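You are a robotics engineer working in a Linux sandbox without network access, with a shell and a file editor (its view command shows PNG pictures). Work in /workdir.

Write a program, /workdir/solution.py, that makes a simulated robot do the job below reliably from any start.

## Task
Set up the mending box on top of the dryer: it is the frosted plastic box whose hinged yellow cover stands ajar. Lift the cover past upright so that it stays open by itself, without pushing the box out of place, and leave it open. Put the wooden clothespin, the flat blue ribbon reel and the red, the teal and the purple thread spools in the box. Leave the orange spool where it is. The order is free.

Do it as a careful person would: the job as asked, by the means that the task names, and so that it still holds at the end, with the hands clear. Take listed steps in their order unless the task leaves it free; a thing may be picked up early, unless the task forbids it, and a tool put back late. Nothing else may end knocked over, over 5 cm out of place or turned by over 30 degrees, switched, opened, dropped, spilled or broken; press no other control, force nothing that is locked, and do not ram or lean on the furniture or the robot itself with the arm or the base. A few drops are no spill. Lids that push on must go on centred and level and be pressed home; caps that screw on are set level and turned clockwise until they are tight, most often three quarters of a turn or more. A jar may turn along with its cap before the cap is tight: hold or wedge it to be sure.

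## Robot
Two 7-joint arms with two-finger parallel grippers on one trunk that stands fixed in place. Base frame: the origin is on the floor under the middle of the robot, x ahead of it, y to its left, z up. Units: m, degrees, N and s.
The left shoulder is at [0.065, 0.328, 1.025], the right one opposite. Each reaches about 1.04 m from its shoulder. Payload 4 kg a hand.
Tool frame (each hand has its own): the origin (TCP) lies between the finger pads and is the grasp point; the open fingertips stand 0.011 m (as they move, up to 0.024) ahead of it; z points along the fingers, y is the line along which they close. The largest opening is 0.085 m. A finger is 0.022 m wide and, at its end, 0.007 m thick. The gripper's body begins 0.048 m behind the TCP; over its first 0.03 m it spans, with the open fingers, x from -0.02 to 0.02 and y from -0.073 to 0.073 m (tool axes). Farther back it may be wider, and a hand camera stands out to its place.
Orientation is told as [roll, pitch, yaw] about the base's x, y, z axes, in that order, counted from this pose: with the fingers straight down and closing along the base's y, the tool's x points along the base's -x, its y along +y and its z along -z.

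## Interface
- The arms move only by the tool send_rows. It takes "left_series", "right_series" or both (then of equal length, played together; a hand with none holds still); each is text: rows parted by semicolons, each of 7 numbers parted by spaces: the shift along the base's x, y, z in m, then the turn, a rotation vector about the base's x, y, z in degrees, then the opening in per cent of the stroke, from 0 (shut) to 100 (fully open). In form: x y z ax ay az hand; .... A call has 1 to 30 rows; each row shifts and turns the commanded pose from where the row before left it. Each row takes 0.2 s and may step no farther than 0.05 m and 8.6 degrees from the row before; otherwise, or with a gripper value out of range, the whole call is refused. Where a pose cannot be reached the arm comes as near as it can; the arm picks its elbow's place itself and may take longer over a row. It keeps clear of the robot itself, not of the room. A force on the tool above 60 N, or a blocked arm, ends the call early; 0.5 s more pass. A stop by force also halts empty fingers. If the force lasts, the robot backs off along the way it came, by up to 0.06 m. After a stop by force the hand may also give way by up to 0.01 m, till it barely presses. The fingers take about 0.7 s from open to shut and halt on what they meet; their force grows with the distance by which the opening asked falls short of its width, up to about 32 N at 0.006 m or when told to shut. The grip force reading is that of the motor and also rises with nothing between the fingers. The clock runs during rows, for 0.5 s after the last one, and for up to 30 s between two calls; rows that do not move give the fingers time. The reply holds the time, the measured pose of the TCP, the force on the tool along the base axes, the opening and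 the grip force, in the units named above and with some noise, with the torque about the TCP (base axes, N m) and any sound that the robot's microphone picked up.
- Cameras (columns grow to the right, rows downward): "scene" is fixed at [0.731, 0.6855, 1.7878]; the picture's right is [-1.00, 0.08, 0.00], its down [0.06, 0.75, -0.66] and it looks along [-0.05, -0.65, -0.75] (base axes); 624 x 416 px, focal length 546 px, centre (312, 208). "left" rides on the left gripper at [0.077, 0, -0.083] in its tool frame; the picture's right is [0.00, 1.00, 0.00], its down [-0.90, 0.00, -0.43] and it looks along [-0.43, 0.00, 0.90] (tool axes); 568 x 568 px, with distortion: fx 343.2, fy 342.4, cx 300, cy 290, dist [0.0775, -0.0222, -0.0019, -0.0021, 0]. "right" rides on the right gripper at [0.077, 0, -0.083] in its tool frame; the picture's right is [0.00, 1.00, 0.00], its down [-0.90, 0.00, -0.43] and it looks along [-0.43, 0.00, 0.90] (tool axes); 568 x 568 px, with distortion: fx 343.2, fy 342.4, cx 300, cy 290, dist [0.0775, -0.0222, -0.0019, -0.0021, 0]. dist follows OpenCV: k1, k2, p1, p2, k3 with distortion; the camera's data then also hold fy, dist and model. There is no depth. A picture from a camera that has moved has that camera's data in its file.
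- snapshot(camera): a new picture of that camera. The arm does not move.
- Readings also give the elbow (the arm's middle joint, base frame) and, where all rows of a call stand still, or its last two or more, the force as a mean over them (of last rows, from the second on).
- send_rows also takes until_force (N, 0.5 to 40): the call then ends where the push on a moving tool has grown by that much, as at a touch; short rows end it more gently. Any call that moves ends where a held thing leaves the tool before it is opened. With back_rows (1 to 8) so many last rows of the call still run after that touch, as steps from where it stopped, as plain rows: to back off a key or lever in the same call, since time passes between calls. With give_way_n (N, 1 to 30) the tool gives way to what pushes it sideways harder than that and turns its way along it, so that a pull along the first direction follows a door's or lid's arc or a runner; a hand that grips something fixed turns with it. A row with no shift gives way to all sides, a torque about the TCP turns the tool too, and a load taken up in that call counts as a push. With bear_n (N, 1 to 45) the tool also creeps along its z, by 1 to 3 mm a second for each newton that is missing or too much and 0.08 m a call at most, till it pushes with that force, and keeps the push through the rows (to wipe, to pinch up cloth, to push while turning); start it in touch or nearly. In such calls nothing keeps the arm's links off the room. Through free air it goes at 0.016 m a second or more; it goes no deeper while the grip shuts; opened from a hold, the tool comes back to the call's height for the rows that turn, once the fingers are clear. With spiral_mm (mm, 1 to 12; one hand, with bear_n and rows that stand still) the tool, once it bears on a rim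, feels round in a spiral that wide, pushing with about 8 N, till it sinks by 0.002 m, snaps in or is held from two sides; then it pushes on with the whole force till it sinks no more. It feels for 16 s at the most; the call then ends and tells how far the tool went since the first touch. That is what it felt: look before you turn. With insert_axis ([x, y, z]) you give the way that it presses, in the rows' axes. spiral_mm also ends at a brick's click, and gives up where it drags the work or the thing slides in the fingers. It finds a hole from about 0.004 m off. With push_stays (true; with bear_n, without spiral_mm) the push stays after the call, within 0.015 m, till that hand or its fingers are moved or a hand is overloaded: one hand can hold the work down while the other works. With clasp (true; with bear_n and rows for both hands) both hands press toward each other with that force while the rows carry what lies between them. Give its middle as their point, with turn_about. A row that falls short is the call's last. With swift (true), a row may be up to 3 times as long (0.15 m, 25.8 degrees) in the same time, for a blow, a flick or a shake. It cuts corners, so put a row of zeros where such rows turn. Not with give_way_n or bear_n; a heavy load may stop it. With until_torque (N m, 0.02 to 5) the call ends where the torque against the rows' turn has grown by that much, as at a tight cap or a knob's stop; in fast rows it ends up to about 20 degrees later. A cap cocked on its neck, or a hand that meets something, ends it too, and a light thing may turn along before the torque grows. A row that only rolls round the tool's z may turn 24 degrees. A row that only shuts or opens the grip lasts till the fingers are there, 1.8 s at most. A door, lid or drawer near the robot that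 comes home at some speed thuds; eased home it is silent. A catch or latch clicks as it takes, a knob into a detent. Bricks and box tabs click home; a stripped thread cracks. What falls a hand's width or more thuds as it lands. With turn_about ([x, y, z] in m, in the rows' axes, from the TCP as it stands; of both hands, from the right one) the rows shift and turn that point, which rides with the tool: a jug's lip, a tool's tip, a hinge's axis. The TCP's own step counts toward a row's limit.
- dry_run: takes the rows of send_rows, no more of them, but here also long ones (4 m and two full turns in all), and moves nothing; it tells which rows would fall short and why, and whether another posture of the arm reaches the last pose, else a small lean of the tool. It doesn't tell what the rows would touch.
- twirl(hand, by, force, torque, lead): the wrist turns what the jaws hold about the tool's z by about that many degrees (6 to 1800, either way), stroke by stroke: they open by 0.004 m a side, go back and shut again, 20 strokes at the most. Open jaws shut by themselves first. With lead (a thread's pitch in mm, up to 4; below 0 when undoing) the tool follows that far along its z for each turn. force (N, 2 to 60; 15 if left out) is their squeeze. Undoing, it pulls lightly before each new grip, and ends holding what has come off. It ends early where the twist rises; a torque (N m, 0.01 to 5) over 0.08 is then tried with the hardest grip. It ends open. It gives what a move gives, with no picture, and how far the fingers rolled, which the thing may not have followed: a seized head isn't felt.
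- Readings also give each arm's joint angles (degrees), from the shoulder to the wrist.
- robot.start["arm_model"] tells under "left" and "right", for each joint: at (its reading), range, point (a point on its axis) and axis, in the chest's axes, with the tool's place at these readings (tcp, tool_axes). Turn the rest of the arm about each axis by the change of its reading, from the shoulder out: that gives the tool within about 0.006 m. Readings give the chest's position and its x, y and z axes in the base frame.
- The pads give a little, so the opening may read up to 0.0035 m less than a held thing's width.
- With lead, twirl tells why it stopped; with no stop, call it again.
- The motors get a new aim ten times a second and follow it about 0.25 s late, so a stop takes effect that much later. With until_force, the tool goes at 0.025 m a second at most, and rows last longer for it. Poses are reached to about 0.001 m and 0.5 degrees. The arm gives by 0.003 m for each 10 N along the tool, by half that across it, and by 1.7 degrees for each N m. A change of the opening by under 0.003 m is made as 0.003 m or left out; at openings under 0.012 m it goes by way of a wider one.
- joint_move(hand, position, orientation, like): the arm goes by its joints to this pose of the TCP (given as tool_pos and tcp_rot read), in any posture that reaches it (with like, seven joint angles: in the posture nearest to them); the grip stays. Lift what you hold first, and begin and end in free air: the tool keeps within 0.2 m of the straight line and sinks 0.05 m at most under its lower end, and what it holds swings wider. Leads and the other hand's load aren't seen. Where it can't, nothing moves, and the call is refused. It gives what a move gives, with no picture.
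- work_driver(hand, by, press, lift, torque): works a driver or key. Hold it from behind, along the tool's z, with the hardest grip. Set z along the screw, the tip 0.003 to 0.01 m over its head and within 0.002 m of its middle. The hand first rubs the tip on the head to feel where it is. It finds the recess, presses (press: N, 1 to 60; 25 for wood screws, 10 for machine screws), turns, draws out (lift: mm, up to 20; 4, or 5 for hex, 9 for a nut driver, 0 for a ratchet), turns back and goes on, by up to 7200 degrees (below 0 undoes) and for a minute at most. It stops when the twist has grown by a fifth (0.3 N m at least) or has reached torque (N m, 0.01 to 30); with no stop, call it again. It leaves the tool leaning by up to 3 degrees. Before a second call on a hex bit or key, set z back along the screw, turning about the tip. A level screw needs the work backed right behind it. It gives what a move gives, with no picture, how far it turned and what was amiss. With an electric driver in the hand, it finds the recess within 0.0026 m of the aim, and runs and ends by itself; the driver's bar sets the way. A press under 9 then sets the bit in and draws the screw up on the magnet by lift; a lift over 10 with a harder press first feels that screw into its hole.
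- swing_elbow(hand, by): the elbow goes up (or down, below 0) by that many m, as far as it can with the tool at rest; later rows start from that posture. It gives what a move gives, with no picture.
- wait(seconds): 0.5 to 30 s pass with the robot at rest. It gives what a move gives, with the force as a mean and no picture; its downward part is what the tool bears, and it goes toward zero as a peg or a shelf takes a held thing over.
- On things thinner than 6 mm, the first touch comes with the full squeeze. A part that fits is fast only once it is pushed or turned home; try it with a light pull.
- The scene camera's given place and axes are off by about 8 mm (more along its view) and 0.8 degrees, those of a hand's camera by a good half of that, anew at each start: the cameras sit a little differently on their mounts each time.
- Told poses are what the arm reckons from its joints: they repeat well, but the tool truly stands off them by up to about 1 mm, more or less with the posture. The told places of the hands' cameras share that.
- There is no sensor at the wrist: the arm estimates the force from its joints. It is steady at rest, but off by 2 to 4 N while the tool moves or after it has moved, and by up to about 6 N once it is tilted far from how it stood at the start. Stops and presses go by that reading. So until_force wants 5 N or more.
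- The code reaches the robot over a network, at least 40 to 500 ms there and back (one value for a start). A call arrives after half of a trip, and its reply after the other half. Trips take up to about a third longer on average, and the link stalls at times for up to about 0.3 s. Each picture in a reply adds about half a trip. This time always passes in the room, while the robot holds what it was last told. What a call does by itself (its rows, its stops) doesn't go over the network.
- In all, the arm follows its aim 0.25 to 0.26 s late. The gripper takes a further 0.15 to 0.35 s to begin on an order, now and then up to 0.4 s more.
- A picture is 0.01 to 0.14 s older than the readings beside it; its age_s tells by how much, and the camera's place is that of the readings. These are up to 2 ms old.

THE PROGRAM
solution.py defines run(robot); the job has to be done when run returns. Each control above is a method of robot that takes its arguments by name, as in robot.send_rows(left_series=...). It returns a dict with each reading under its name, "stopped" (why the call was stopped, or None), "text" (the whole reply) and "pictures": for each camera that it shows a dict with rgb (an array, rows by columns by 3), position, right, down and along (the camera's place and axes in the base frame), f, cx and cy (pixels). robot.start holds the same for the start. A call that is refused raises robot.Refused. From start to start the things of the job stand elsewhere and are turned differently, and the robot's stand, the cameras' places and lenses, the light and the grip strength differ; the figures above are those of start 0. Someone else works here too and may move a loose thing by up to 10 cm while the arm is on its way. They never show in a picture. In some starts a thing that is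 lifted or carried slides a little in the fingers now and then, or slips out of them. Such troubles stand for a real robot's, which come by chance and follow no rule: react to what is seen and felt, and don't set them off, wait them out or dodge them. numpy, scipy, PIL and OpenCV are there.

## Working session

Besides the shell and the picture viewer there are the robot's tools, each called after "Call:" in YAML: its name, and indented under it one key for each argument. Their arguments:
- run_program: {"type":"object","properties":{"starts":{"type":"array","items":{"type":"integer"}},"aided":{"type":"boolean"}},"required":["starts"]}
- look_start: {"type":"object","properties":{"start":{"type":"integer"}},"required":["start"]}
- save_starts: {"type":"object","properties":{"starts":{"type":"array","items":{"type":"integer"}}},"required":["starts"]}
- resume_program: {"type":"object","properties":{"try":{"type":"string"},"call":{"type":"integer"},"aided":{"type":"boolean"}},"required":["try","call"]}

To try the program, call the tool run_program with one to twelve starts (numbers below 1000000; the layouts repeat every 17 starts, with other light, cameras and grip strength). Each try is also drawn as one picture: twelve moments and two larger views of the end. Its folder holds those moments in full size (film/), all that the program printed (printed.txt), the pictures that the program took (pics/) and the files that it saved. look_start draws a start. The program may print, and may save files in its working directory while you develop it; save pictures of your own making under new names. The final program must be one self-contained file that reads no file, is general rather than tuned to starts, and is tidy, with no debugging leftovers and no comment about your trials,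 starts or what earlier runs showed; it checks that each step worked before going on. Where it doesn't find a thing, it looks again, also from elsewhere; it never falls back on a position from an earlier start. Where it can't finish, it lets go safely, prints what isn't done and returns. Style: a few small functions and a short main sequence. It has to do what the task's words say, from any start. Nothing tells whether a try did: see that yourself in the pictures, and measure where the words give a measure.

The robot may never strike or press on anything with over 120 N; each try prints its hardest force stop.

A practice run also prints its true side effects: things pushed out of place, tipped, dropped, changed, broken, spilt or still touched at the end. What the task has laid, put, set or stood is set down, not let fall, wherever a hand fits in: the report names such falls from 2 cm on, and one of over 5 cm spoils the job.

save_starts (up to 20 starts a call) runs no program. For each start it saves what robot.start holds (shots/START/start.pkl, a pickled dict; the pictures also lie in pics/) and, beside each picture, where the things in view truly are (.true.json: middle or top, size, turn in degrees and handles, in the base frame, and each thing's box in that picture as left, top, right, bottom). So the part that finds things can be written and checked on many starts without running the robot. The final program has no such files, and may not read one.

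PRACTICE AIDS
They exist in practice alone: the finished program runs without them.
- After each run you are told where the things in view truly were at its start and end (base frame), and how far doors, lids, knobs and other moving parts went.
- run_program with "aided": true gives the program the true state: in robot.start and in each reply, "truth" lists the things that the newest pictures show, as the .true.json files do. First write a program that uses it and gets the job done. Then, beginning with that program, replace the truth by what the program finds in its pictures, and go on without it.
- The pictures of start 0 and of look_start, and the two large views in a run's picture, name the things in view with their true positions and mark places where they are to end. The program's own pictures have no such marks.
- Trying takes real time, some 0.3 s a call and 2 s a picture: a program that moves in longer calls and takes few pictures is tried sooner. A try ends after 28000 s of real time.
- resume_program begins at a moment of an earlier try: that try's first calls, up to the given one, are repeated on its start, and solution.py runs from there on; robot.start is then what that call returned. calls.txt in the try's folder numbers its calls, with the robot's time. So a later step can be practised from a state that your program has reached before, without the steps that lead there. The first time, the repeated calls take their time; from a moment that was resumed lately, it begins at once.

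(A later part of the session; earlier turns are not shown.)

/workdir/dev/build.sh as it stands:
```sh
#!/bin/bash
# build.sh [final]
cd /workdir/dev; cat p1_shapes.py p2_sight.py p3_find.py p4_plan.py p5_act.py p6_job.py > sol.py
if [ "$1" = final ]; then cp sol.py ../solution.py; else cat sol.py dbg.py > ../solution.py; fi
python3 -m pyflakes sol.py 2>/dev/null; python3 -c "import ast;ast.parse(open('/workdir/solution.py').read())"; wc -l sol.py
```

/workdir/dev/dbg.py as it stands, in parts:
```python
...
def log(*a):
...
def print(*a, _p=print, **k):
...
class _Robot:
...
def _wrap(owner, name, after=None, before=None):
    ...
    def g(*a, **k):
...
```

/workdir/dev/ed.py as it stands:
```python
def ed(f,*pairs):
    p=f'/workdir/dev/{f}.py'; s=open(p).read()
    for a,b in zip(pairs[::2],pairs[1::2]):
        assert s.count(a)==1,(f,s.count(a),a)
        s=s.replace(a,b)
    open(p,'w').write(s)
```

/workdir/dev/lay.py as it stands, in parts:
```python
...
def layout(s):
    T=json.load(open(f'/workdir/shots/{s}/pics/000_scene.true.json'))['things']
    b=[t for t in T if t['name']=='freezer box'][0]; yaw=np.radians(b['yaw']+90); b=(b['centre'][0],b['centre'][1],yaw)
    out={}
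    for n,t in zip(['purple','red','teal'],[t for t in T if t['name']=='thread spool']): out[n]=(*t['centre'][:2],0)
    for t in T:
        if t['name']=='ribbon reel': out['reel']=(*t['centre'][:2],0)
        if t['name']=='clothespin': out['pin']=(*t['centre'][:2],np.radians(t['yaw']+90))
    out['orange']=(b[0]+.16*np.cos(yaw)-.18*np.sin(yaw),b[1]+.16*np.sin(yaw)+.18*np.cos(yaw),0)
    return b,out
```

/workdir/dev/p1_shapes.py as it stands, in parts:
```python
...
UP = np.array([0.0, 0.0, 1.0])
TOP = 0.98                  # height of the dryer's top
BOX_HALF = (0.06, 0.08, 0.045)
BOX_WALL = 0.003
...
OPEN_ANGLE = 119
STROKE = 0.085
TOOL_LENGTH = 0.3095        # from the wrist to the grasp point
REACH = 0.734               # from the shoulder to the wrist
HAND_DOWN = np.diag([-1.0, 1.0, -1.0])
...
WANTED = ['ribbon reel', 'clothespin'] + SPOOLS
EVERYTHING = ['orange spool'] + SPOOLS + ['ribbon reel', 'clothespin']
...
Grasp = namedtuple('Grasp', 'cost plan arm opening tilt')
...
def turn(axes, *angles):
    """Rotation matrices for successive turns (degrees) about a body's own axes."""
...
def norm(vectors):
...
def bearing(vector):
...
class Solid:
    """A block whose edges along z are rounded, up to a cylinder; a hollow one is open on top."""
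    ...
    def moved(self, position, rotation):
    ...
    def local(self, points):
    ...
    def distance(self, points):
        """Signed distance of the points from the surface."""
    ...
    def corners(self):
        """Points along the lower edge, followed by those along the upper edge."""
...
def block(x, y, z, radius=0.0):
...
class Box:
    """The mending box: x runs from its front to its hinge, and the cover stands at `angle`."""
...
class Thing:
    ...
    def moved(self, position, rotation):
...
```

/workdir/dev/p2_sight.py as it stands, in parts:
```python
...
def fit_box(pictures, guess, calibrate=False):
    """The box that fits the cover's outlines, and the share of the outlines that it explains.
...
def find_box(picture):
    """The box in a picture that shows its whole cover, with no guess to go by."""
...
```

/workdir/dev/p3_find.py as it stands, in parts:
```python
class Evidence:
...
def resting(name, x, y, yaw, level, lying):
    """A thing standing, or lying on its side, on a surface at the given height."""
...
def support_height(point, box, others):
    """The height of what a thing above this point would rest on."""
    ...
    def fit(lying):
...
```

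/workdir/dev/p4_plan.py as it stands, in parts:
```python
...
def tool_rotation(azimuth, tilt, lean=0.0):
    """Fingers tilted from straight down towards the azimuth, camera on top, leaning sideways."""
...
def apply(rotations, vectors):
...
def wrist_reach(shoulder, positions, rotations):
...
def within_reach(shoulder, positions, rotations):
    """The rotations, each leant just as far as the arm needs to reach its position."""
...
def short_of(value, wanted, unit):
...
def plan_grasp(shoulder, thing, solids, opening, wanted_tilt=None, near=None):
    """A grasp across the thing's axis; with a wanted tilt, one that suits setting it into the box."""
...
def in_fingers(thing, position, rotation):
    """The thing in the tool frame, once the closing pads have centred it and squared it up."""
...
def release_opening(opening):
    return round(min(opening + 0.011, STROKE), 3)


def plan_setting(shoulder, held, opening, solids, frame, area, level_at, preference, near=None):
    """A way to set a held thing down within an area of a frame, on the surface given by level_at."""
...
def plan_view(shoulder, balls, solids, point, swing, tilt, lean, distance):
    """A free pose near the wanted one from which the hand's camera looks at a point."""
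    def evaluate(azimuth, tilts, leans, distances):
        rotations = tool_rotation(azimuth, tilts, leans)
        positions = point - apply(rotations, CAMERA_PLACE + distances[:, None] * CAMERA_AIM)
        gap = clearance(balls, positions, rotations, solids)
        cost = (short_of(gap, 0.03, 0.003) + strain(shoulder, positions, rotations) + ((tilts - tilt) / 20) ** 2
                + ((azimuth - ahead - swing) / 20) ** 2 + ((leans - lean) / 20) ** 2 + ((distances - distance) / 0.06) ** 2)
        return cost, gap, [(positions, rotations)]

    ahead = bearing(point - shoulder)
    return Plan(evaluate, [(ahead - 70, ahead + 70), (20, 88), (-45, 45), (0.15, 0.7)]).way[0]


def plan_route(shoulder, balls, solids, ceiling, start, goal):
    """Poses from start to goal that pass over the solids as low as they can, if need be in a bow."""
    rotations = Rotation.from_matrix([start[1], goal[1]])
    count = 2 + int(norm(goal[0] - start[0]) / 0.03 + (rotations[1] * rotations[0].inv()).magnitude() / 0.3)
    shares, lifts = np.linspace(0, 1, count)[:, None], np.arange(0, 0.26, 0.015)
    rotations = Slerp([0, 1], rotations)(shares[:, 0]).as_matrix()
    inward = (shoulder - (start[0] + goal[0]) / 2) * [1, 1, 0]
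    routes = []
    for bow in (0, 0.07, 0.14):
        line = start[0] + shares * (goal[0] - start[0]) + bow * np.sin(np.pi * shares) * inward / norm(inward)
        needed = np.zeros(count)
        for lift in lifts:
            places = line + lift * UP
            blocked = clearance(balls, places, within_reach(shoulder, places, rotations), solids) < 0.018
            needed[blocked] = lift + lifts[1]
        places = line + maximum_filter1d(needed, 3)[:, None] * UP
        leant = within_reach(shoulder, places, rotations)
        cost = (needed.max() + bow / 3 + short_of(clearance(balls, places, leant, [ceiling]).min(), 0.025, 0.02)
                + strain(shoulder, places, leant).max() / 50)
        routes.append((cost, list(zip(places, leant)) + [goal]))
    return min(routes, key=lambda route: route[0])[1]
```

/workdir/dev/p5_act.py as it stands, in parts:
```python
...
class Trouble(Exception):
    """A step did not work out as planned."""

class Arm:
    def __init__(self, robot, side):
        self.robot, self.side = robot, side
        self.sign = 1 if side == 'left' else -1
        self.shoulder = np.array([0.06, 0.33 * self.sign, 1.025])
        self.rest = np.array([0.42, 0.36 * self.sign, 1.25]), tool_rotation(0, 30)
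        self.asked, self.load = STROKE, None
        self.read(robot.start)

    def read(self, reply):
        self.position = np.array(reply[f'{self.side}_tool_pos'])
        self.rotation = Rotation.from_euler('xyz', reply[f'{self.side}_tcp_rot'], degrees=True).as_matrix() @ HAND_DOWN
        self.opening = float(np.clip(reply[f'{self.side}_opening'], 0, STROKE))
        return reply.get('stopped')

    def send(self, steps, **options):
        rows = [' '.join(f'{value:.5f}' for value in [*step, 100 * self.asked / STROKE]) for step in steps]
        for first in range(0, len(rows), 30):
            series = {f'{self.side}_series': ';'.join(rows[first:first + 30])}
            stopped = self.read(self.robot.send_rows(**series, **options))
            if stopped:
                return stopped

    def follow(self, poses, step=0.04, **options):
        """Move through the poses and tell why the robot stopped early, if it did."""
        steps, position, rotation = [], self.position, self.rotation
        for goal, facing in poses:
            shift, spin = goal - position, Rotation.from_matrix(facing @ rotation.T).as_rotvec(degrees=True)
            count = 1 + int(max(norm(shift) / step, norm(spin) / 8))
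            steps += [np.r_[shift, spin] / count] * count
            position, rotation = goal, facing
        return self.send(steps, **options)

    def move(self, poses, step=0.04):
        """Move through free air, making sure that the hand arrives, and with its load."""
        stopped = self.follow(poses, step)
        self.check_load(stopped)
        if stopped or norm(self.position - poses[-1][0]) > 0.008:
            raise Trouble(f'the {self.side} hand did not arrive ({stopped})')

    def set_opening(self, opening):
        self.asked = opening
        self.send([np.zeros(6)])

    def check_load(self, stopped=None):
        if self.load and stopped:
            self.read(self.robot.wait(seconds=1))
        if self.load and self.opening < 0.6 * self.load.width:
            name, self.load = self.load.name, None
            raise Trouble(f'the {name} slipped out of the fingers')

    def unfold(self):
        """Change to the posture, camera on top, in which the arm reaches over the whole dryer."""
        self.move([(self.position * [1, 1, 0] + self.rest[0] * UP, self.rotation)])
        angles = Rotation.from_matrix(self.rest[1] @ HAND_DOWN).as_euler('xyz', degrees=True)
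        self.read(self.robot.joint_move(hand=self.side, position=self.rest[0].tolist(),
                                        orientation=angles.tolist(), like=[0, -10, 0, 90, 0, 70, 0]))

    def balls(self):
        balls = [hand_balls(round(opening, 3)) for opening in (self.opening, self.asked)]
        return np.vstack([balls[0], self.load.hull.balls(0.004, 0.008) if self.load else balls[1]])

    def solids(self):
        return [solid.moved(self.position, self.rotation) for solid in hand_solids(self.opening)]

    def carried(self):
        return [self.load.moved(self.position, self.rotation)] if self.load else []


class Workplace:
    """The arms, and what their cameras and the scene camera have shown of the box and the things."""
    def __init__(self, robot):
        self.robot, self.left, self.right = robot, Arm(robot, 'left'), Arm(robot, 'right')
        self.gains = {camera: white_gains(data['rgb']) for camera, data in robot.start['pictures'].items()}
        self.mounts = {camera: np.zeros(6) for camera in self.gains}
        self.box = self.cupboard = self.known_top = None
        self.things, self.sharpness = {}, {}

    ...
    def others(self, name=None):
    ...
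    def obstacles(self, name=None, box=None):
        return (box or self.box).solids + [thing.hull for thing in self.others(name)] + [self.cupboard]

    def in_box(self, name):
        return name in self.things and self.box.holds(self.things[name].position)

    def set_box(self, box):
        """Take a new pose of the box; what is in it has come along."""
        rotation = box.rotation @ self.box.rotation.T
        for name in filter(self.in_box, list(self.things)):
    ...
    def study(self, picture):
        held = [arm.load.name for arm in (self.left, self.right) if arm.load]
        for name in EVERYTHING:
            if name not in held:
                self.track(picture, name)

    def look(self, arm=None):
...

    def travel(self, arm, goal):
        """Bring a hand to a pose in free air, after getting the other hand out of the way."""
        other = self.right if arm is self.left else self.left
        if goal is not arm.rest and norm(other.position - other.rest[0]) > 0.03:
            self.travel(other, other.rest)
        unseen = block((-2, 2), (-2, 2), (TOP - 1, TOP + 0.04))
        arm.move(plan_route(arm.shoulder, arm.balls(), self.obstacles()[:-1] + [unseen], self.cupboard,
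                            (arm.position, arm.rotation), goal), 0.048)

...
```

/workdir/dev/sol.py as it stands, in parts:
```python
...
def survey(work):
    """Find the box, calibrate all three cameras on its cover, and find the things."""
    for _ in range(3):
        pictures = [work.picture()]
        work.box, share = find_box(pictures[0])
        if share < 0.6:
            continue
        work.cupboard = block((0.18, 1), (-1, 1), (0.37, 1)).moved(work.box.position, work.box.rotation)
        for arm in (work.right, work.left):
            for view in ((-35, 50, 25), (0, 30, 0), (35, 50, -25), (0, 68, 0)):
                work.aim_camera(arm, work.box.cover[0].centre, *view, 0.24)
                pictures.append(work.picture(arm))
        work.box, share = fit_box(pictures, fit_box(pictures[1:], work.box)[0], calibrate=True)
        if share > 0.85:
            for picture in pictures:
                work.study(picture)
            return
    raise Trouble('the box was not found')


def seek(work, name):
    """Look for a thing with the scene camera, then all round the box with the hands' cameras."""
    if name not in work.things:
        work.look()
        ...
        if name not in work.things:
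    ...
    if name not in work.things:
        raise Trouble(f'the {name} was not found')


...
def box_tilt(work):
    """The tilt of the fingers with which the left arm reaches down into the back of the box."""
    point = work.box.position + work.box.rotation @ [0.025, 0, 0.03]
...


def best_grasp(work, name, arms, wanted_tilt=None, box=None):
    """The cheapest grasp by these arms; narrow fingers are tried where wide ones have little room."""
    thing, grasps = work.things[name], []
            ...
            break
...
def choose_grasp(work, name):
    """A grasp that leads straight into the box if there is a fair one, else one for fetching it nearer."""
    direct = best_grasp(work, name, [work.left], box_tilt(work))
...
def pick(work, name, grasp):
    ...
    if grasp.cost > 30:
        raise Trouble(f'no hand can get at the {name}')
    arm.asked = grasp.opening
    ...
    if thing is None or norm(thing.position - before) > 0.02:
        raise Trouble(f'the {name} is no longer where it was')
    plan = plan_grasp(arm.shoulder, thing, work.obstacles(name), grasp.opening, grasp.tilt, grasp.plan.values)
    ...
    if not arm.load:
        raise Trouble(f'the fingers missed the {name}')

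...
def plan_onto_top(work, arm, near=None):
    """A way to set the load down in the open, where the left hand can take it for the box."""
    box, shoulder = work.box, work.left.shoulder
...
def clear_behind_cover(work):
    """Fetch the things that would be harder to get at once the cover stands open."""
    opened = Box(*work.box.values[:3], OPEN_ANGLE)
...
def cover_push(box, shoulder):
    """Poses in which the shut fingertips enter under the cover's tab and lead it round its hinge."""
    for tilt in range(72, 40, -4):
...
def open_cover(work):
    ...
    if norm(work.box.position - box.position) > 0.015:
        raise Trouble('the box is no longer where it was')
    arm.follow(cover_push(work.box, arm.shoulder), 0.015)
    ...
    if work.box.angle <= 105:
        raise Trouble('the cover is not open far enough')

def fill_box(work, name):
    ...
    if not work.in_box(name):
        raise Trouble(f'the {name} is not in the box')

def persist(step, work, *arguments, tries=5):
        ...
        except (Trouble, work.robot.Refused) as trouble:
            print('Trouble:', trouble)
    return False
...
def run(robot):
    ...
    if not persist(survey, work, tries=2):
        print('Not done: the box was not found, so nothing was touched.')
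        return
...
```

```bash
cd /workdir/dev; python3 - <<'E'
from ed import ed
s=open('p5_act.py').read()
a=s.index('class Arm:'); b=s.index('    def balls(self):')
s=s[:a]+'''class Arm:
    def __init__(self, robot, side):
        self.robot, self.side = robot, side
        sign = 1 if side == 'left' else -1
        self.shoulder = np.array([0.06, 0.33 * sign, 1.025])
        self.rest = np.array([0.42, 0.36 * sign, 1.25]), tool_rotation(0, 30)
        self.keep_out = Solid((0.2, -0.6 * sign, 1), (0.36, 0.4, 1))   # where the other arm rests
        self.asked, self.load = STROKE, None
        self.read(robot.start)

    def read(self, reply):
        angles = Rotation.from_euler('xyz', reply[f'{self.side}_tcp_rot'], degrees=True)
        self.position, self.rotation = np.array(reply[f'{self.side}_tool_pos']), angles.as_matrix() @ HAND_DOWN
        self.opening = float(np.clip(reply[f'{self.side}_opening'], 0, STROKE))
        self.joints = np.array(reply[f'{self.side}_joint angles'])
        return reply.get('stopped')

    def rows(self, poses, step, angle):
        """Rows that lead through the poses, none of them longer than the given step and angle."""
        rows, position, rotation = [], self.position, self.rotation
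        for goal, facing in poses:
            shift, spin = goal - position, Rotation.from_matrix(facing @ rotation.T).as_rotvec(degrees=True)
            count = 1 + int(max(norm(shift) / step, norm(spin) / angle))
            row = [*shift / count, *spin / count, 100 * self.asked / STROKE]
            rows += [' '.join(f'{value:.5f}' for value in row)] * count
            position, rotation = goal, facing
        return rows

    def send(self, rows, **options):
        for first in range(0, len(rows), 30):
            series = {f'{self.side}_series': ';'.join(rows[first:first + 30])}
            stopped = self.read(self.robot.send_rows(**series, **options))
            if stopped:
                return stopped
        return None

    def reaches(self, poses):
        rows = self.rows(poses[::-1 - len(poses) // 30][::-1], 4, 360)
        return 'fall short' not in self.robot.dry_run(**{f'{self.side}_series': ';'.join(rows)})['text']

    def follow(self, poses, step=0.048, **options):
        """Move through the poses and tell why the robot stopped early, if it did."""
        stopped = self.send(self.rows(poses, step, 8), **options)
        if self.load and stopped:
            self.read(self.robot.wait(seconds=1))
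        if self.load and self.opening < 0.6 * self.load.width:
            self.load = None
        return stopped

    def move(self, poses, step=0.048):
        """Move through free air, making sure that the hand arrives, and with its load."""
        load, stopped = self.load, self.follow(poses, step)
        if load and not self.load:
            raise Trouble(f'the {load.name} slipped out of the fingers')
        if stopped or norm(self.position - poses[-1][0]) > 0.008:
            raise Trouble(f'the {self.side} hand did not arrive ({stopped})')

    def descend(self, way):
        """Go down a way till its end or till a touch, and tell how much of it is left."""
        self.follow(way[::-1], 0.02, until_force=8)
        return norm(self.position - way[0][0])

    def retreat(self, way):
        self.move([pose for pose in way[:-1] if pose[0][2] > self.position[2] + 0.003] + way[-1:], 0.02)

    def set_opening(self, opening):
        self.asked = opening
        self.send([f'0 0 0 0 0 0 {100 * opening / STROKE:.2f}'])

    def wound_up(self):
        return (abs(self.joints[::2]) > [100, 65, 90, 120]).any()

    def unwind(self):
        """Rest in the posture, elbow up and camera on top, from which the arm reaches over the dryer."""
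        angles = Rotation.from_matrix(self.rest[1] @ HAND_DOWN).as_euler('xyz', degrees=True)
        self.read(self.robot.joint_move(hand=self.side, position=self.rest[0].tolist(),
                                        orientation=angles.tolist(), like=[0, -10, 0, 90, 0, 70, 0]))

'''+s[b:]
a=s.index('    def travel(self')
s=s[:a]+'''    def route(self, arm, goal):
        unseen = block((-2, 2), (-2, 2), (TOP - 1, TOP + 0.04))
        return plan_route(arm.shoulder, arm.balls(), self.obstacles() + [unseen], self.bounds(arm),
                          (arm.position, arm.rotation), goal)

    def park(self, arm):
        if norm(arm.position - arm.rest[0]) > 0.01:
            if arm.follow(self.route(arm, arm.rest)):
                raise Trouble(f'the {arm.side} hand was stopped on its way back')
            arm.unwind()

    def travel(self, arm, way):
        """Bring a hand to the free end of a way, in a posture in which it can go down that way."""
        self.park(self.right if arm is self.left else self.left)
        if (arm.wound_up() and not arm.load) or not arm.reaches(self.route(arm, way[-1]) + way[::-1]):
            self.park(arm)
        arm.move(self.route(arm, way[-1]))

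    def aim_camera(self, arm, point, swing=0, tilt=45, lean=0, distance=0.28):
        solids = self.obstacles() + self.bounds(arm) + [block((-2, 2), (-2, 2), (TOP - 1, TOP + 0.05))]
        self.travel(arm, plan_view(arm.shoulder, arm.balls(), solids, point, swing, tilt, lean, distance).way)
'''
open('p5_act.py','w').write(s)
ed('p5_act','''        return (box or self.box).solids + [thing.hull for thing in self.others(name)] + [self.cupboard]
''','''        return (box or self.box).solids + [thing.hull for thing in self.others(name)]

    def bounds(self, arm):
        return [self.cupboard, arm.keep_out]

    def loaded_arm(self):
        return next((arm for arm in self.arms if arm.load), None)
''','''        self.box = self.cupboard = self.known_top = None
''','''        self.arms, self.box, self.cupboard, self.known_top = [self.left, self.right], None, None, None
''','''        held = [arm.load.name for arm in (self.left, self.right) if arm.load]
''','''        held = [arm.load.name for arm in self.arms if arm.load]
''')
ed('p4_plan','''(0.15, 0.7)]).way[0]''','''(0.15, 0.7)])''',
'def plan_route(shoulder, balls, solids, ceiling, start, goal):','def plan_route(shoulder, balls, solids, bounds, start, goal):',
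'leant, [ceiling]).min()','leant, bounds).min()',
'return round(min(opening + 0.011, STROKE), 3)','return round(min(opening + 0.009, STROKE), 3)')
E
cat > p6_job.py <<'E'


# ---------------------------------------------------------------- the job

def survey(work):
    """Find the box, calibrate the cameras on its cover, and find the things."""
    pictures = [work.picture()]
    work.box, share = find_box(pictures[0])
    if share < 0.6:
        raise Trouble('the box was not found')
    work.cupboard = block((0.18, 1), (-1, 1), (0.37, 1)).moved(work.box.position, work.box.rotation)
    work.arms = [arm for arm in (work.left, work.right) if norm(work.box.position - arm.shoulder) < 0.98]
    for arm in reversed(work.arms):
        for view in ((-35, 50, 25), (0, 30, 0), (35, 50, -25), (0, 68, 0)):
            work.aim_camera(arm, work.box.cover[0].centre, *view, 0.24)
            pictures.append(work.picture(arm))
    work.box, share = fit_box(pictures, fit_box(pictures[1:], work.box)[0], calibrate=True)
    if share < 0.85:
        raise Trouble('the pictures of the box do not agree')
    for picture in pictures:
        work.study(picture)
    for name in EVERYTHING:
        seek(work, name)
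    margin = Solid(np.zeros(3), np.add(BOX_HALF, 0.05)).moved(work.box.position, work.box.rotation)
    points = np.vstack([margin.corners()] + [thing.hull.corners() for thing in work.others()])
    work.known_top = ConvexHull(points[:, :2]).equations


def seek(work, name):
    """Look for a thing with the scene camera, then all round the box with the hands' cameras."""
    if name not in work.things:
        work.look()
    for x, y in LOOKOUTS:
        if name not in work.things:
            point = work.box.position + work.box.rotation @ [x, y, 0]
            arm = min(work.arms, key=lambda arm: norm(point - arm.shoulder))
            arm.asked = STROKE
            work.aim_camera(arm, point, distance=0.33)
            work.look(arm)
    return work.things.get(name)


def box_tilt(work):
    """The tilt of the fingers with which the left arm reaches down into the back of the box."""
    point = work.box.position + work.box.rotation @ [0.025, 0, 0.03]
    rotation = within_reach(work.left.shoulder, point, tool_rotation(bearing(point - work.left.shoulder), 22))
    return np.degrees(np.arccos(-rotation[2, 2])) + 2


def best_grasp(work, name, arms, wanted_tilt=None, box=None):
    """The cheapest grasp by these arms; narrow fingers are tried where wide ones have little room."""
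    thing, grasps = work.things[name], []
    for extra in (0.022, 0.008):
        for arm in arms:
            if norm(thing.position - arm.shoulder) < REACH + TOOL_LENGTH + 0.02:
                opening = round(min(thing.width + extra, STROKE), 3)
                solids = work.obstacles(name, box) + work.bounds(arm)
                plan = plan_grasp(arm.shoulder, thing, solids, opening, wanted_tilt)
                grasps.append(Grasp(plan.cost, plan, arm, opening, wanted_tilt))
        if any(grasp.cost < 0.5 for grasp in grasps):
            break
    return min(grasps, key=lambda grasp: grasp.cost, default=Grasp(np.inf, None, None, None, None))


def choose_grasp(work, name):
    """A grasp that leads straight into the box if there is a fair one, else one for fetching it nearer."""
    direct = best_grasp(work, name, [work.left], box_tilt(work))
    if direct.cost < 0.9:
        return direct
    fetch = best_grasp(work, name, work.arms)
    return direct if direct.cost < fetch.cost + 0.7 else fetch


def hover(work, arm, plan, plan_again):
    """Go to the free end of a plan's way, look from there, and fit the plan to what is seen."""
    work.travel(arm, plan.way)
    work.look(arm)
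    fresh = plan_again(plan.values)
    if fresh.cost > 1.5 * plan.cost + 1 or norm(fresh.way[-1][0] - arm.position) > 0.04:
        raise Trouble('something is no longer where it was')
    return fresh


def pick(work, name, grasp):
    """Take a thing and lift it."""
    def plan_again(near):
        if name not in work.things:
            raise Trouble(f'the {name} is no longer where it was')
        solids = work.obstacles(name) + work.bounds(arm)
        return plan_grasp(arm.shoulder, work.things[name], solids, grasp.opening, grasp.tilt, near)

    if grasp.cost > 30:
        raise Trouble(f'no hand can get at the {name}')
    arm, arm.asked = grasp.arm, grasp.opening
    plan = hover(work, arm, grasp.plan, plan_again)
    thing = work.things.pop(name)
    if arm.descend(plan.way) < 0.004:
        arm.set_opening(0)
    if arm.asked == 0 and 0.7 * thing.width < arm.opening < thing.width + 0.009:
        arm.load = in_fingers(thing, arm.position, arm.rotation)
    else:
        arm.set_opening(grasp.opening)
    arm.retreat(plan.way)
    work.look(arm)
    if not arm.load:
        raise Trouble(f'the fingers missed the {name}')


def plan_into_box(work, arm, near=None):
    """A way to set the load down on the box's floor or on the reel, leaving room for what is to come."""
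    box, name = work.box, arm.load.name
    reel = work.things['ribbon reel'].hull if work.in_box('ribbon reel') else None

    def off_reel(spots):
        return norm((spots - reel.centre)[:, :2]) if reel else np.ones(len(spots))

    def level_at(spots):
        return np.where(off_reel(spots) < 0.035, reel.corners()[:, 2].max() if reel else 0, TOP + BOX_WALL)

    def preference(spots, _):
        on_reel = off_reel(spots) < 0.035
        aside = abs(box.body.local(spots)[:, 1])
        return (on_reel * short_of(-off_reel(spots), -0.02, 0.006)
                + (name != 'ribbon reel') * short_of(aside, 0.055, 0.07))

    return plan_setting(arm.shoulder, arm.load, arm.opening, work.obstacles() + work.bounds(arm),
                        (box.position, box.rotation), [(-0.05, 0.05), (-0.07, 0.07)], level_at, preference, near)


def plan_onto_top(work, arm, near=None):
    """A way to set the load down in the open, where the left hand can take it for the box."""
    box, shoulder = work.box, work.left.shoulder
    easy = max(norm((box.position - shoulder)[:2]) - 0.04, 0.7)

    def preference(spots, axes):
        outside = (spots[:, :2] @ work.known_top[:, :2].T + work.known_top[:, 2]).max(1)
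        room = np.min([solid.distance(spots + 0.02 * UP) for solid in work.obstacles()], axis=0)
        across = abs(np.cross(axes, spots - shoulder)[:, 2]) / norm(spots - shoulder)
        return (short_of(-outside, 0, 0.005) + short_of(room, 0.05 + arm.load.width / 2, 0.03)
                + short_of(-norm(spots - shoulder), -easy, 0.06) + arm.load.lying * across ** 2
                + short_of(-box.body.local(spots)[:, 0], 0.04, 0.06))

    return plan_setting(arm.shoulder, arm.load, arm.opening, work.obstacles() + work.bounds(arm),
                        (box.position, box.rotation), [(-0.22, 0.08), (-0.3, 0.3)], lambda spots: TOP, preference, near)


def set_down(work, arm, planner, plan):
    """Lower the load till it touches or the planned way ends, let go and withdraw."""
    def plan_again(near):
        if not arm.load:
            raise Trouble(f'the {name} slipped out of the fingers')
        return planner(work, arm, near)

    name = arm.load.name
    plan = hover(work, arm, plan, plan_again)
    if arm.descend(plan.way) > 0.02 or not arm.load:
        arm.retreat(plan.way)
        raise Trouble(f'the {name} did not get to its place')
    thing, arm.load = arm.carried()[0], None
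    arm.set_opening(release_opening(arm.opening))
    level = support_height(thing.position, work.box, work.others())
    work.things[name] = resting(name, *thing.position[:2], bearing(thing.rotation[:, 2]), level, thing.lying)
    work.sharpness[name] = 0
    arm.retreat(plan.way)
    arm.set_opening(STROKE)
    work.look(arm)


def put_aside(work):
    """Set whatever a hand holds down on the top."""
    arm = work.loaded_arm()
    if arm:
        set_down(work, arm, plan_onto_top, plan_onto_top(work, arm))


def clear_behind_cover(work):
    """Fetch the things that would be harder to get at once the cover stands open."""
    put_aside(work)
    for name in WANTED:
        x, y, _ = work.box.body.local(work.things[name].position) if seek(work, name) else np.zeros(3)
        if x > 0 and abs(y) < 0.2:
            later = best_grasp(work, name, work.arms, box=Box(*work.box.values[:3], OPEN_ANGLE))
            now = best_grasp(work, name, work.arms) if later.cost > 0.4 else later
            if now.cost < later.cost - 0.15:
                pick(work, name, now)
                put_aside(work)


def cover_push(box, shoulder):
    """Poses in which the shut fingertips enter under the cover's tab and lead it round its hinge."""
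    angles = np.arange(box.angle - 6, OPEN_ANGLE, 2.3)
    radii = np.interp(angles, [28, 70, 120], [0.112, 0.131, 0.127])
    tips = box.hinge + apply(turn('ZY', box.yaw, angles), np.c_[-radii, 0 * radii, 0 * radii - 0.003])
    for tilt in range(72, 40, -4):
        rotation = tool_rotation((bearing(box.hinge - shoulder) + box.yaw) / 2, tilt)
        places = tips - rotation @ [0.011, 0, 0.024]
        entry = places[0] - 0.055 * rotation[:, 2]
        if wrist_reach(shoulder, entry, rotation) > 0.33:
            break
    return [(place, rotation) for place in [entry, *places, places[-1] - 0.08 * rotation[:, 2]]]


def open_cover(work):
    arm, box = work.left, work.box
    if box.angle > STAYS_OPEN:
        return
    arm.asked = 0
    work.travel(arm, cover_push(box, arm.shoulder)[::-1])
    work.look(arm)
    if norm(work.box.position - box.position) > 0.015:
        raise Trouble('the box is no longer where it was')
    arm.follow(cover_push(work.box, arm.shoulder), 0.015)
    work.box, arm.asked, pictures = Box(*work.box.values[:3], OPEN_ANGLE), STROKE, []
    for swing in (-20, 20):
        work.aim_camera(arm, work.box.hinge + 0.02 * UP, swing, 55)
        pictures.append(work.picture(arm))
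    fits = [fit_box(pictures, Box(*work.box.values[:3], angle)) for angle in (OPEN_ANGLE, 75, 30)]
    work.box = max(fits, key=lambda fit: fit[1])[0]
    if work.box.angle <= STAYS_OPEN:
        raise Trouble('the cover is not open far enough')


def stow(work, name):
    """Bring a thing into the box, by way of a place on the top where the first grip does not allow that."""
    for patience in (1.5, 3, 8, 20):
        if not work.loaded_arm():
            if not seek(work, name):
                raise Trouble(f'the {name} was not found')
            if work.in_box(name):
                return
            open_cover(work)
            pick(work, name, choose_grasp(work, name))
        plan = plan_into_box(work, work.left) if work.left.load else None
        if plan and plan.cost < patience:
            set_down(work, work.left, plan_into_box, plan)
        else:
            put_aside(work)
    if not work.in_box(name):
        raise Trouble(f'the {name} is not in the box')


def inspect(work):
    """Look over the box and the top, so that what has not stayed as it was left shows up."""
    work.left.asked = STROKE
    work.aim_camera(work.left, work.box.hinge - 0.04 * UP, tilt=35)
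    work.look(work.left)
    withdraw(work)
    work.look()


def withdraw(work):
    for arm in work.arms:
        work.park(arm)


def not_done(work):
    jobs = [f'the {name} is not in the box' for name in WANTED if not work.in_box(name)]
    return jobs + ['the cover is not open'] * bool(work.box.angle <= STAYS_OPEN)


def persist(step, work, *arguments, tries=5):
    """Repeat a step till it works; each try starts from what the cameras have shown by then."""
    for _ in range(tries):
        try:
            step(work, *arguments)
            return True
        except (Trouble, work.robot.Refused) as trouble:
            print('Trouble:', trouble)
    return False


def run(robot):
    work = Workplace(robot)
    for arm in work.arms:
        arm.follow([(arm.position * [1, 1, 0] + arm.rest[0] * UP, arm.rotation)])
        arm.unwind()
    if not persist(survey, work, tries=4):
        print('Not done: the box was not found, so nothing was touched.')
        return
    persist(clear_behind_cover, work)
    for _ in range(3):
        if not_done(work) and persist(open_cover, work):
            for name in WANTED:
                persist(stow, work, name)
                persist(put_aside, work)
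            persist(inspect, work)
    persist(withdraw, work)
    print('Not done: ' + '; '.join(not_done(work)) if not_done(work) else 'Done.')
E
python3 - <<'E'
from ed import ed
ed('p1_shapes','OPEN_ANGLE = 119\n','OPEN_ANGLE, STAYS_OPEN = 119, 105\n',
"RANDOM = np","""LOOKOUTS = [(0.03, -0.18), (0, 0), (0, 0.18), (-0.14, 0), (0.18, 0), (0.2, -0.28), (-0.12, -0.28), (0.2, 0.2),
            (-0.14, 0.2)]   # places to look at for a missing thing, relative to the box
RANDOM = np""")
ed('dbg',"""_wrap(Arm, 'follow', _arrived)""","""_wrap(Arm, 'follow', _arrived)
_wrap(Arm, 'unwind', before=lambda a: log('  unwind', a.side[0], a.joints.astype(int)))
_wrap(Arm, 'reaches', lambda r, a, p: r or log('  short', a.side[0], a.joints.astype(int), _S['reply']['text'][:150]))""")
E
./build.sh; python3 - <<'E'
import json
print(json.load(open('/workdir/shots/10/pics/000_left.true.json'))['things'][:0])
E
cat > sim.py <<'E'
"""planning-only simulation: sim.py [layouts]"""
import sys,time,pickle,glob,json; sys.path.insert(0,'/workdir/dev')
exec(''.join(open(f'/workdir/dev/{f}.py').read() for f in ('p1_shapes','p2_sight','p3_find','p4_plan','p5_act','p6_job')))
from lay import layout
np.set_printoptions(precision=0,suppress=True,linewidth=190)
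NAMES={'orange spool':'orange','red spool':'red','teal spool':'teal','purple spool':'purple','ribbon reel':'reel','clothespin':'pin'}
def world(s,angle=28.8):
    b,T=layout(s); box=Box(b[0],b[1],np.degrees(b[2]),angle)
    if 'pin' not in T:
        p=box.position+box.rotation@[.05,-.13 if s==10 else -.15,0]; T['pin']=(p[0],p[1],b[2])
    return box,{n:resting(n,T[k][0],T[k][1],np.degrees(T[k][2]),TOP,k=='pin') for n,k in NAMES.items() if k in T}
class R:
    Refused=KeyError; start=pickle.load(open('/workdir/shots/0/start.pkl','rb'))
def _follow(a,poses,step=0,**k): a.position,a.rotation=poses[-1]; a.opening=a.opening if a.load else a.asked
def _open(a,o):
    a.asked=o; a.opening=o if o else CUR['w']
Arm.follow=_follow; Arm.set_opening=_open; Arm.reaches=lambda a,p:True; Arm.wound_up=lambda a:False; Arm.unwind=lambda a:None
Workplace.look=lambda w,a=None:None
Workplace.route=lambda w,a,g:[g]
CUR={}; _pick=pick; _set=set_down; OUT=[]
def pick(w,n,g):
    CUR['w']=w.things[n].width-.0003; OUT.append('P%s:%s %.2f g%.0f t%.0f'%(g.arm.side[0] if g.arm else '-',n[:3],g.cost,g.plan.gap*1000,g.plan.values[1])); _pick(w,n,g)
def set_down(w,a,f,p):
    OUT.append('top %.2f;'%p.cost if f is plan_onto_top else 'BOX %.2f g%.0f (%.0f,%.0f) l%.0f f%.0f\n   '%(p.cost,p.gap*1000,*(p.values[:2]*1000),p.values[4],p.values[6]*1000)); _set(w,a,f,p)
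def open_cover(w): w.box=Box(*w.box.values[:3],OPEN_ANGLE)
def make(s,seed=None):
    w=Workplace(R); w.box,w.things=world(s)
    w.cupboard=block((0.18,1),(-1,1),(0.37,1)).moved(w.box.position,w.box.rotation)
    w.arms=[a for a in w.arms if norm(w.box.position-a.shoulder)<.98]
    for a in (w.left,w.right): a.position,a.rotation=a.rest
    margin=Solid(np.zeros(3),np.add(BOX_HALF,0.05)).moved(w.box.position,w.box.rotation)
    w.known_top=ConvexHull(np.vstack([margin.corners()]+[t.hull.corners() for t in w.others()])[:,:2]).equations
    return w
def one(s):
    OUT.clear(); w=make(s); t=time.time()
    globals()['print']=lambda *a:OUT.append(' '.join(map(str,a)))
    persist(clear_behind_cover,w,tries=2); open_cover(w); OUT.append('OPEN\n   ')
    for n in WANTED: persist(stow,w,n,tries=2); persist(put_aside,w)
    sys.stdout.write('L%d %.0fs %s %s\n'%(s,time.time()-t,' '.join(OUT),not_done(w))); sys.stdout.flush()
if __name__=='__main__':
    for s in map(int,sys.argv[1:]): one(s)
E
export OMP_NUM_THREADS=1 OPENBLAS_NUM_THREADS=1; (python3 sim.py 0 1 3 4 > s1.txt & python3 sim.py 5 9 14 > s2.txt; wait); cat s1.txt s2.txt
```

```text
1193 sol.py
[]
L0 41s OPEN
    Pl:rib 0.04 g21 t31 BOX 0.34 g6 (2,0) l0 f3
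    Pr:clo 0.23 g30 t24 top 0.07; Trouble: something is no longer where it was top 0.07; Pl:clo 0.24 g17 t29 BOX 0.41 g6 (8,-20) l-1 f0
    Pr:red 0.04 g30 t32 top 0.00; Pl:red 0.04 g30 t31 BOX 0.37 g7 (2,21) l1 f0
    Pl:tea 0.04 g30 t31 BOX 1.23 g5 (-9,-17) l4 f11
    Pl:pur 0.04 g30 t32 top 0.00; Pl:pur 0.04 g30 t31 BOX 2.08 g4 (25,-6) l-1 f14
    []
L1 21s OPEN
    Pl:rib 0.03 g30 t25 BOX 0.20 g6 (7,0) l0 f0
    Pl:clo 0.21 g29 t23 BOX 0.40 g7 (7,-21) l-4 f0
    Pl:red 0.03 g30 t24 BOX 0.35 g7 (7,20) l-1 f0
    Pl:tea 0.05 g19 t25 BOX 1.12 g5 (10,-20) l2 f11
    Pl:pur 0.03 g30 t24 top 0.00; Pl:pur 0.03 g30 t24 BOX 2.23 g5 (-33,42) l8 f18
    []
L3 28s OPEN
    Pr:rib 0.07 g30 t45 top 0.08; Pl:rib 0.05 g20 t34 BOX 0.55 g5 (6,-2) l-2 f6
    Pl:clo 0.25 g30 t33 BOX 0.46 g6 (12,17) l2 f0
    Pl:red 0.05 g20 t34 BOX 0.33 g7 (6,-22) l1 f0
    Pl:tea 0.05 g30 t34 BOX 1.15 g5 (4,17) l-1 f11
    Pl:pur 0.05 g30 t34 top 0.00; Pl:pur 0.05 g30 t34 BOX 2.93 g4 (-29,-26) l-7 f22
    []
L4 66s OPEN
    Pl:rib 0.06 g30 t39 BOX 1.46 g5 (10,11) l7 f14
    Pr:clo 0.22 g30 t24 top 0.05; Pl:clo 0.26 g30 t38 BOX 0.39 g6 (12,31) l5 f3
    Pl:red 0.74 g30 t49 BOX 0.56 g6 (29,9) l-1 f0
    Pl:tea 0.99 g4 t83 top 0.00; Trouble: something is no longer where it was top 0.00; Pl:tea 0.06 g30 t40 BOX 1.02 g5 (-1,28) l-1 f11
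    Pl:pur 0.06 g30 t39 BOX 1.23 g5 (-0,-8) l2 f9
    []
L5 60s OPEN
    Pr:rib 0.07 g16 t37 top 0.03; Pl:rib 0.04 g29 t28 BOX 0.25 g6 (3,0) l0 f1
    Pl:clo 0.27 g30 t26 BOX 0.39 g6 (6,20) l1 f0
    Pr:red 0.03 g29 t24 top 0.00; Pl:red 0.04 g30 t28 BOX 0.38 g7 (3,-20) l-1 f0
    Pl:tea 0.17 g17 t67 top 0.00; Pl:tea 0.04 g30 t28 BOX 1.14 g5 (6,21) l-1 f11
    Pl:pur 0.10 g30 t31 top 0.00; Pl:pur 0.04 g30 t28 BOX 1.92 g5 (36,-32) l-5 f18
    []
L9 70s OPEN
    Pr:rib 0.03 g30 t25 top 0.57; Pl:rib 0.05 g29 t34 BOX 0.70 g5 (10,-3) l-3 f7
    Pl:clo 0.52 g10 t36 BOX 0.34 g7 (12,-23) l-0 f0
    Pl:red 0.05 g30 t34 BOX 0.41 g7 (10,17) l0 f0
    Pl:tea 0.05 g28 t34 BOX 1.20 g5 (19,-21) l3 f11
    Pr:pur 11.54 g-7 t80 top 0.00; Pl:pur 0.05 g30 t34 BOX 1.62 g4 (-12,-8) l-0 f10
    []
L14 60s Pr:tea 0.42 g5 t83 top 0.00; OPEN
    Pr:rib 0.05 g30 t38 top 0.00; Pl:rib 0.05 g20 t35 BOX 0.95 g5 (9,7) l7 f8
    Pl:clo 0.35 g11 t35 BOX 0.36 g6 (15,26) l1 f1
    Pl:red 0.05 g22 t35 BOX 0.46 g7 (9,-14) l-0 f0
    Pl:tea 0.05 g30 t35 BOX 1.05 g5 (11,27) l-1 f11
    Pl:pur 0.05 g30 t35 top 0.00; Pl:pur 0.05 g30 t35 top 0.00; Pl:pur 0.05 g30 t35 BOX 3.16 g5 (-26,-29) l4 f25
    []
```

```bash
cd /workdir/dev; cat > map.py <<'E'
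exec(open('/workdir/dev/sim.py').read().split("if __name__")[0])
def held_for(w,name):
    # typical grasp
    p=w.box.position+w.box.rotation@[-.14,0,0]; az=bearing(p-w.left.shoulder)
    th=resting(name,p[0],p[1],az,TOP,name=='clothespin'); pl=plan_grasp(w.left.shoulder,th,[],round(min(.085,th.width+.022),3),box_tilt(w))
    return in_fingers(th,*pl.way[0])
for s in map(int,sys.argv[2:]):
    w=make(s); open_cover(w); name=sys.argv[1]; h=held_for(w,name); print('L',s,name,'tilt',box_tilt(w))
    for v in (.036,.018,0,-.018):
        row=[]
        for u in (.054,.044,.03,0,-.03,-.044,-.054):
            p=plan_setting(w.left.shoulder,h,h.width-.0003,w.box.solids,(w.box.position,w.box.rotation),[(v-1e-4,v+1e-4),(u-1e-4,u+1e-4)],lambda s:TOP+BOX_WALL,lambda s,a:0)
            row.append('%5.1f g%2.0f l%3.0f f%2.0f'%(min(p.cost,99),p.gap*1000,p.values[4],p.values[6]*1000))
        print('%4.0f'%(v*1000),' |'.join(row),flush=True)
E
export OMP_NUM_THREADS=1 OPENBLAS_NUM_THREADS=1; (python3 map.py 'red spool' 0 3 4 5 > s1.txt & python3 map.py clothespin 0 3 4 5 > s2.txt; wait); cat s1.txt s2.txt
```

```text
L 0 red spool tilt 31.623709020974886
  36   4.2 g 2 l 23 f 9 |  1.9 g 4 l  7 f11 |  0.4 g 5 l  4 f 1 |  0.1 g 6 l -0 f 0 |  0.3 g 5 l -5 f 0 |  1.3 g 4 l-15 f 1 |  2.9 g 2 l-21 f 2
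  18   3.0 g 2 l 19 f 2 |  0.9 g 5 l 10 f 0 |  0.2 g 6 l  1 f 0 |  0.1 g 7 l  0 f 0 |  0.1 g 7 l  0 f 0 |  0.3 g 6 l -5 f 0 |  2.6 g 2 l-18 f 1
   0   3.3 g 2 l 20 f 8 |  1.5 g 5 l 12 f10 |  0.4 g 5 l  6 f 2 |  0.2 g 6 l -0 f 0 |  0.3 g 6 l -5 f 0 |  0.7 g 5 l-11 f 0 |  2.2 g 3 l-15 f 6
 -18   5.0 g 2 l 19 f22 |  2.1 g 4 l  6 f17 |  2.0 g 5 l -0 f19 |  1.8 g 5 l -7 f16 |  1.8 g 5 l -7 f16 |  2.1 g 4 l-11 f14 |  3.6 g 2 l-23 f 5
L 3 red spool tilt 34.077380884726864
  36   4.2 g 2 l 25 f 7 |  2.3 g 5 l 14 f15 |  0.8 g 5 l  5 f 6 |  0.1 g 6 l -0 f 0 |  0.5 g 5 l -8 f 0 |  1.7 g 3 l-16 f 2 |  3.4 g 2 l-22 f 6
  18   3.2 g 2 l 18 f 3 |  1.3 g 5 l 11 f 3 |  0.3 g 6 l  3 f 0 |  0.1 g 7 l  0 f 0 |  0.1 g 7 l -1 f 0 |  0.4 g 5 l -5 f 2 |  2.8 g 2 l-19 f 1
   0   3.8 g 2 l 18 f11 |  1.8 g 5 l 12 f14 |  0.6 g 5 l  5 f 3 |  0.2 g 6 l -1 f 0 |  0.3 g 5 l -5 f 0 |  0.7 g 5 l-11 f 0 |  2.5 g 3 l-19 f 0
 -18   6.7 g-4 l -4 f 0 |  2.2 g 4 l  6 f18 |  2.1 g 5 l  0 f20 |  1.9 g 5 l -7 f17 |  1.9 g 5 l -8 f17 |  2.0 g 4 l -8 f17 |  3.6 g 2 l-24 f 0
L 4 red spool tilt 39.621605023009046
  36   3.9 g 1 l 15 f16 |  1.9 g 3 l  8 f14 |  0.8 g 4 l  5 f 6 |  0.3 g 6 l -0 f 2 |  1.5 g 4 l -2 f11 |  3.4 g 4 l-18 f18 |  6.4 g-4 l  1 f 0
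  18   2.7 g 2 l 14 f 7 |  0.6 g 4 l  8 f 1 |  0.3 g 6 l  5 f 0 |  0.1 g 6 l  0 f 0 |  1.3 g 4 l -8 f 8 |  3.0 g 4 l-13 f22 |  6.5 g-4 l  1 f 1
   0   2.5 g 3 l 18 f 8 |  1.5 g 4 l 14 f 4 |  1.3 g 5 l  7 f13 |  1.2 g 5 l  5 f13 |  2.4 g 4 l -6 f20 |  2.8 g 4 l-10 f22 |  6.5 g-4 l  3 f 3
 -18   4.9 g 3 l 17 f28 |  3.7 g 5 l 12 f27 |  3.7 g 5 l 11 f27 |  3.6 g 5 l 11 f26 |  3.7 g 5 l  5 f29 |  4.6 g 2 l -2 f31 |  7.1 g-4 l  6 f 1
L 5 red spool tilt 27.949936793458964
  36   2.9 g 2 l 20 f 0 |  1.3 g 4 l 14 f 0 |  0.4 g 5 l  6 f 0 |  0.1 g 6 l  1 f 0 |  0.5 g 4 l -3 f 0 |  2.1 g 5 l-12 f17 |  4.2 g 2 l-24 f 6
  18   1.1 g 4 l  3 f 5 |  0.2 g 6 l  3 f 0 |  0.1 g 7 l  0 f 0 |  0.1 g 7 l  0 f 0 |  0.3 g 6 l  0 f 0 |  1.2 g 5 l-10 f 0 |  3.3 g 2 l-17 f 2
   0   1.9 g 3 l 14 f 6 |  0.6 g 5 l 10 f 0 |  0.2 g 6 l  4 f 0 |  0.1 g 7 l  0 f 0 |  0.4 g 5 l -6 f 1 |  1.7 g 5 l-11 f13 |  3.6 g 2 l-19 f 8
 -18   3.8 g 3 l 12 f25 |  1.6 g 5 l 12 f 9 |  1.1 g 5 l  9 f 7 |  1.0 g 5 l  6 f 8 |  1.7 g 4 l -3 f16 |  1.9 g 4 l -7 f17 |  6.6 g-4 l  2 f 0
L 0 clothespin tilt 31.623709020974886
  36   7.1 g-4 l-22 f 4 |  5.6 g-3 l 22 f 3 |  4.6 g 3 l 16 f32 |  4.1 g 2 l  6 f26 |  2.7 g 0 l  8 f 5 |  3.0 g-0 l  4 f 4 |  5.0 g-2 l  0 f 6
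  18   2.0 g 3 l 31 f14 |  1.7 g 4 l  9 f17 |  0.8 g 4 l 17 f 7 |  0.5 g 5 l-16 f 4 |  0.5 g 5 l-25 f 1 |  0.6 g 5 l-26 f 2 |  0.7 g 5 l-31 f 3
   0   3.1 g 3 l 17 f25 |  2.0 g 3 l 14 f16 |  1.4 g 4 l  6 f15 |  0.3 g 5 l -4 f 2 |  0.3 g 6 l-11 f 3 |  0.5 g 5 l-20 f 4 |  0.7 g 5 l-28 f 5
 -18   6.3 g-4 l-22 f 0 |  5.4 g-0 l 10 f27 |  3.8 g 3 l  1 f28 |  8.6 g-5 l 38 f 3 |  1.9 g 2 l-32 f10 |  1.9 g 3 l-35 f12 |  2.2 g 3 l-31 f18
L 3 clothespin tilt 34.077380884726864
  36   7.1 g-4 l  4 f 1 |  5.9 g-3 l 23 f 8 |  4.6 g-1 l 17 f11 |  4.6 g 2 l  7 f28 |  2.9 g 0 l  8 f 9 |  2.9 g-0 l  6 f 1 |  5.2 g-2 l 10 f10
  18   3.3 g 3 l 25 f24 |  2.1 g 3 l 23 f17 |  1.4 g 4 l 16 f12 |  1.0 g 4 l  8 f10 |  0.7 g 5 l-28 f 4 |  0.8 g 5 l-29 f 5 |  1.0 g 5 l-31 f 6
   0   6.7 g-4 l-23 f 2 |  3.2 g 3 l 16 f26 |  1.8 g 4 l 10 f18 |  0.6 g 4 l -5 f 2 |  0.5 g 5 l-14 f 5 |  0.7 g 5 l-18 f 7 |  1.0 g 4 l-28 f 8
 -18   7.4 g-4 l-32 f 0 |  7.6 g-4 l-33 f11 |  8.9 g-5 l 43 f10 |  3.1 g 3 l-13 f25 |  1.9 g 2 l-32 f10 |  2.0 g 3 l-34 f12 |  2.1 g 3 l-35 f13
L 4 clothespin tilt 39.621605023009046
  36   5.9 g-3 l -2 f 5 |  7.2 g-4 l 21 f 8 |  7.0 g-4 l 14 f 7 |  6.8 g-4 l  9 f 5 |  6.9 g-3 l-17 f19 |  6.8 g-4 l  4 f 1 |  7.7 g-4 l 22 f 6
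  18   1.9 g 4 l 33 f14 |  1.9 g 3 l 32 f13 |  1.7 g 3 l 11 f14 |  1.4 g 3 l  3 f11 |  2.8 g 3 l-11 f22 |  4.1 g 2 l-14 f28 |  7.2 g-4 l 31 f 0
   0   1.9 g 4 l 20 f18 |  1.7 g 3 l 25 f10 |  1.4 g 4 l 21 f13 |  2.7 g 3 l  9 f22 |  4.3 g 3 l -7 f32 |  7.7 g-4 l 31 f11 |  6.5 g-4 l 22 f 2
 -18   4.5 g 2 l 36 f27 |  8.1 g-4 l-52 f 4 |  4.4 g 1 l 32 f22 |  5.9 g-1 l 14 f25 | 10.8 g-6 l 43 f 3 |  8.4 g-4 l-50 f 6 |  6.3 g-3 l 22 f 2
L 5 clothespin tilt 27.949936793458964
  36   4.5 g-2 l  3 f 1 |  2.9 g 0 l -5 f 4 |  2.4 g 0 l-12 f 0 |  2.6 g 1 l-18 f 7 |  2.5 g 0 l-17 f 5 |  2.5 g 0 l-20 f 0 |  5.6 g-3 l-27 f 0
  18   0.6 g 5 l 29 f 0 |  0.5 g 6 l 24 f 1 |  0.4 g 6 l 21 f 1 |  0.6 g 5 l -8 f 7 |  0.5 g 5 l-18 f 5 |  1.7 g 4 l-12 f15 |  1.6 g 3 l-31 f10
   0   0.5 g 6 l 28 f 2 |  0.4 g 6 l 21 f 2 |  0.2 g 6 l  8 f 1 |  0.1 g 6 l  1 f 0 |  0.8 g 5 l-12 f 8 |  1.7 g 4 l-14 f16 |  2.5 g 3 l-21 f19
 -18   0.6 g 4 l 23 f 2 |  0.6 g 4 l 22 f 2 |  0.5 g 5 l 21 f 3 |  1.4 g 3 l  9 f11 |  2.6 g 3 l -4 f21 |  8.2 g-4 l  6 f18 |  6.7 g-4 l 23 f 1
```

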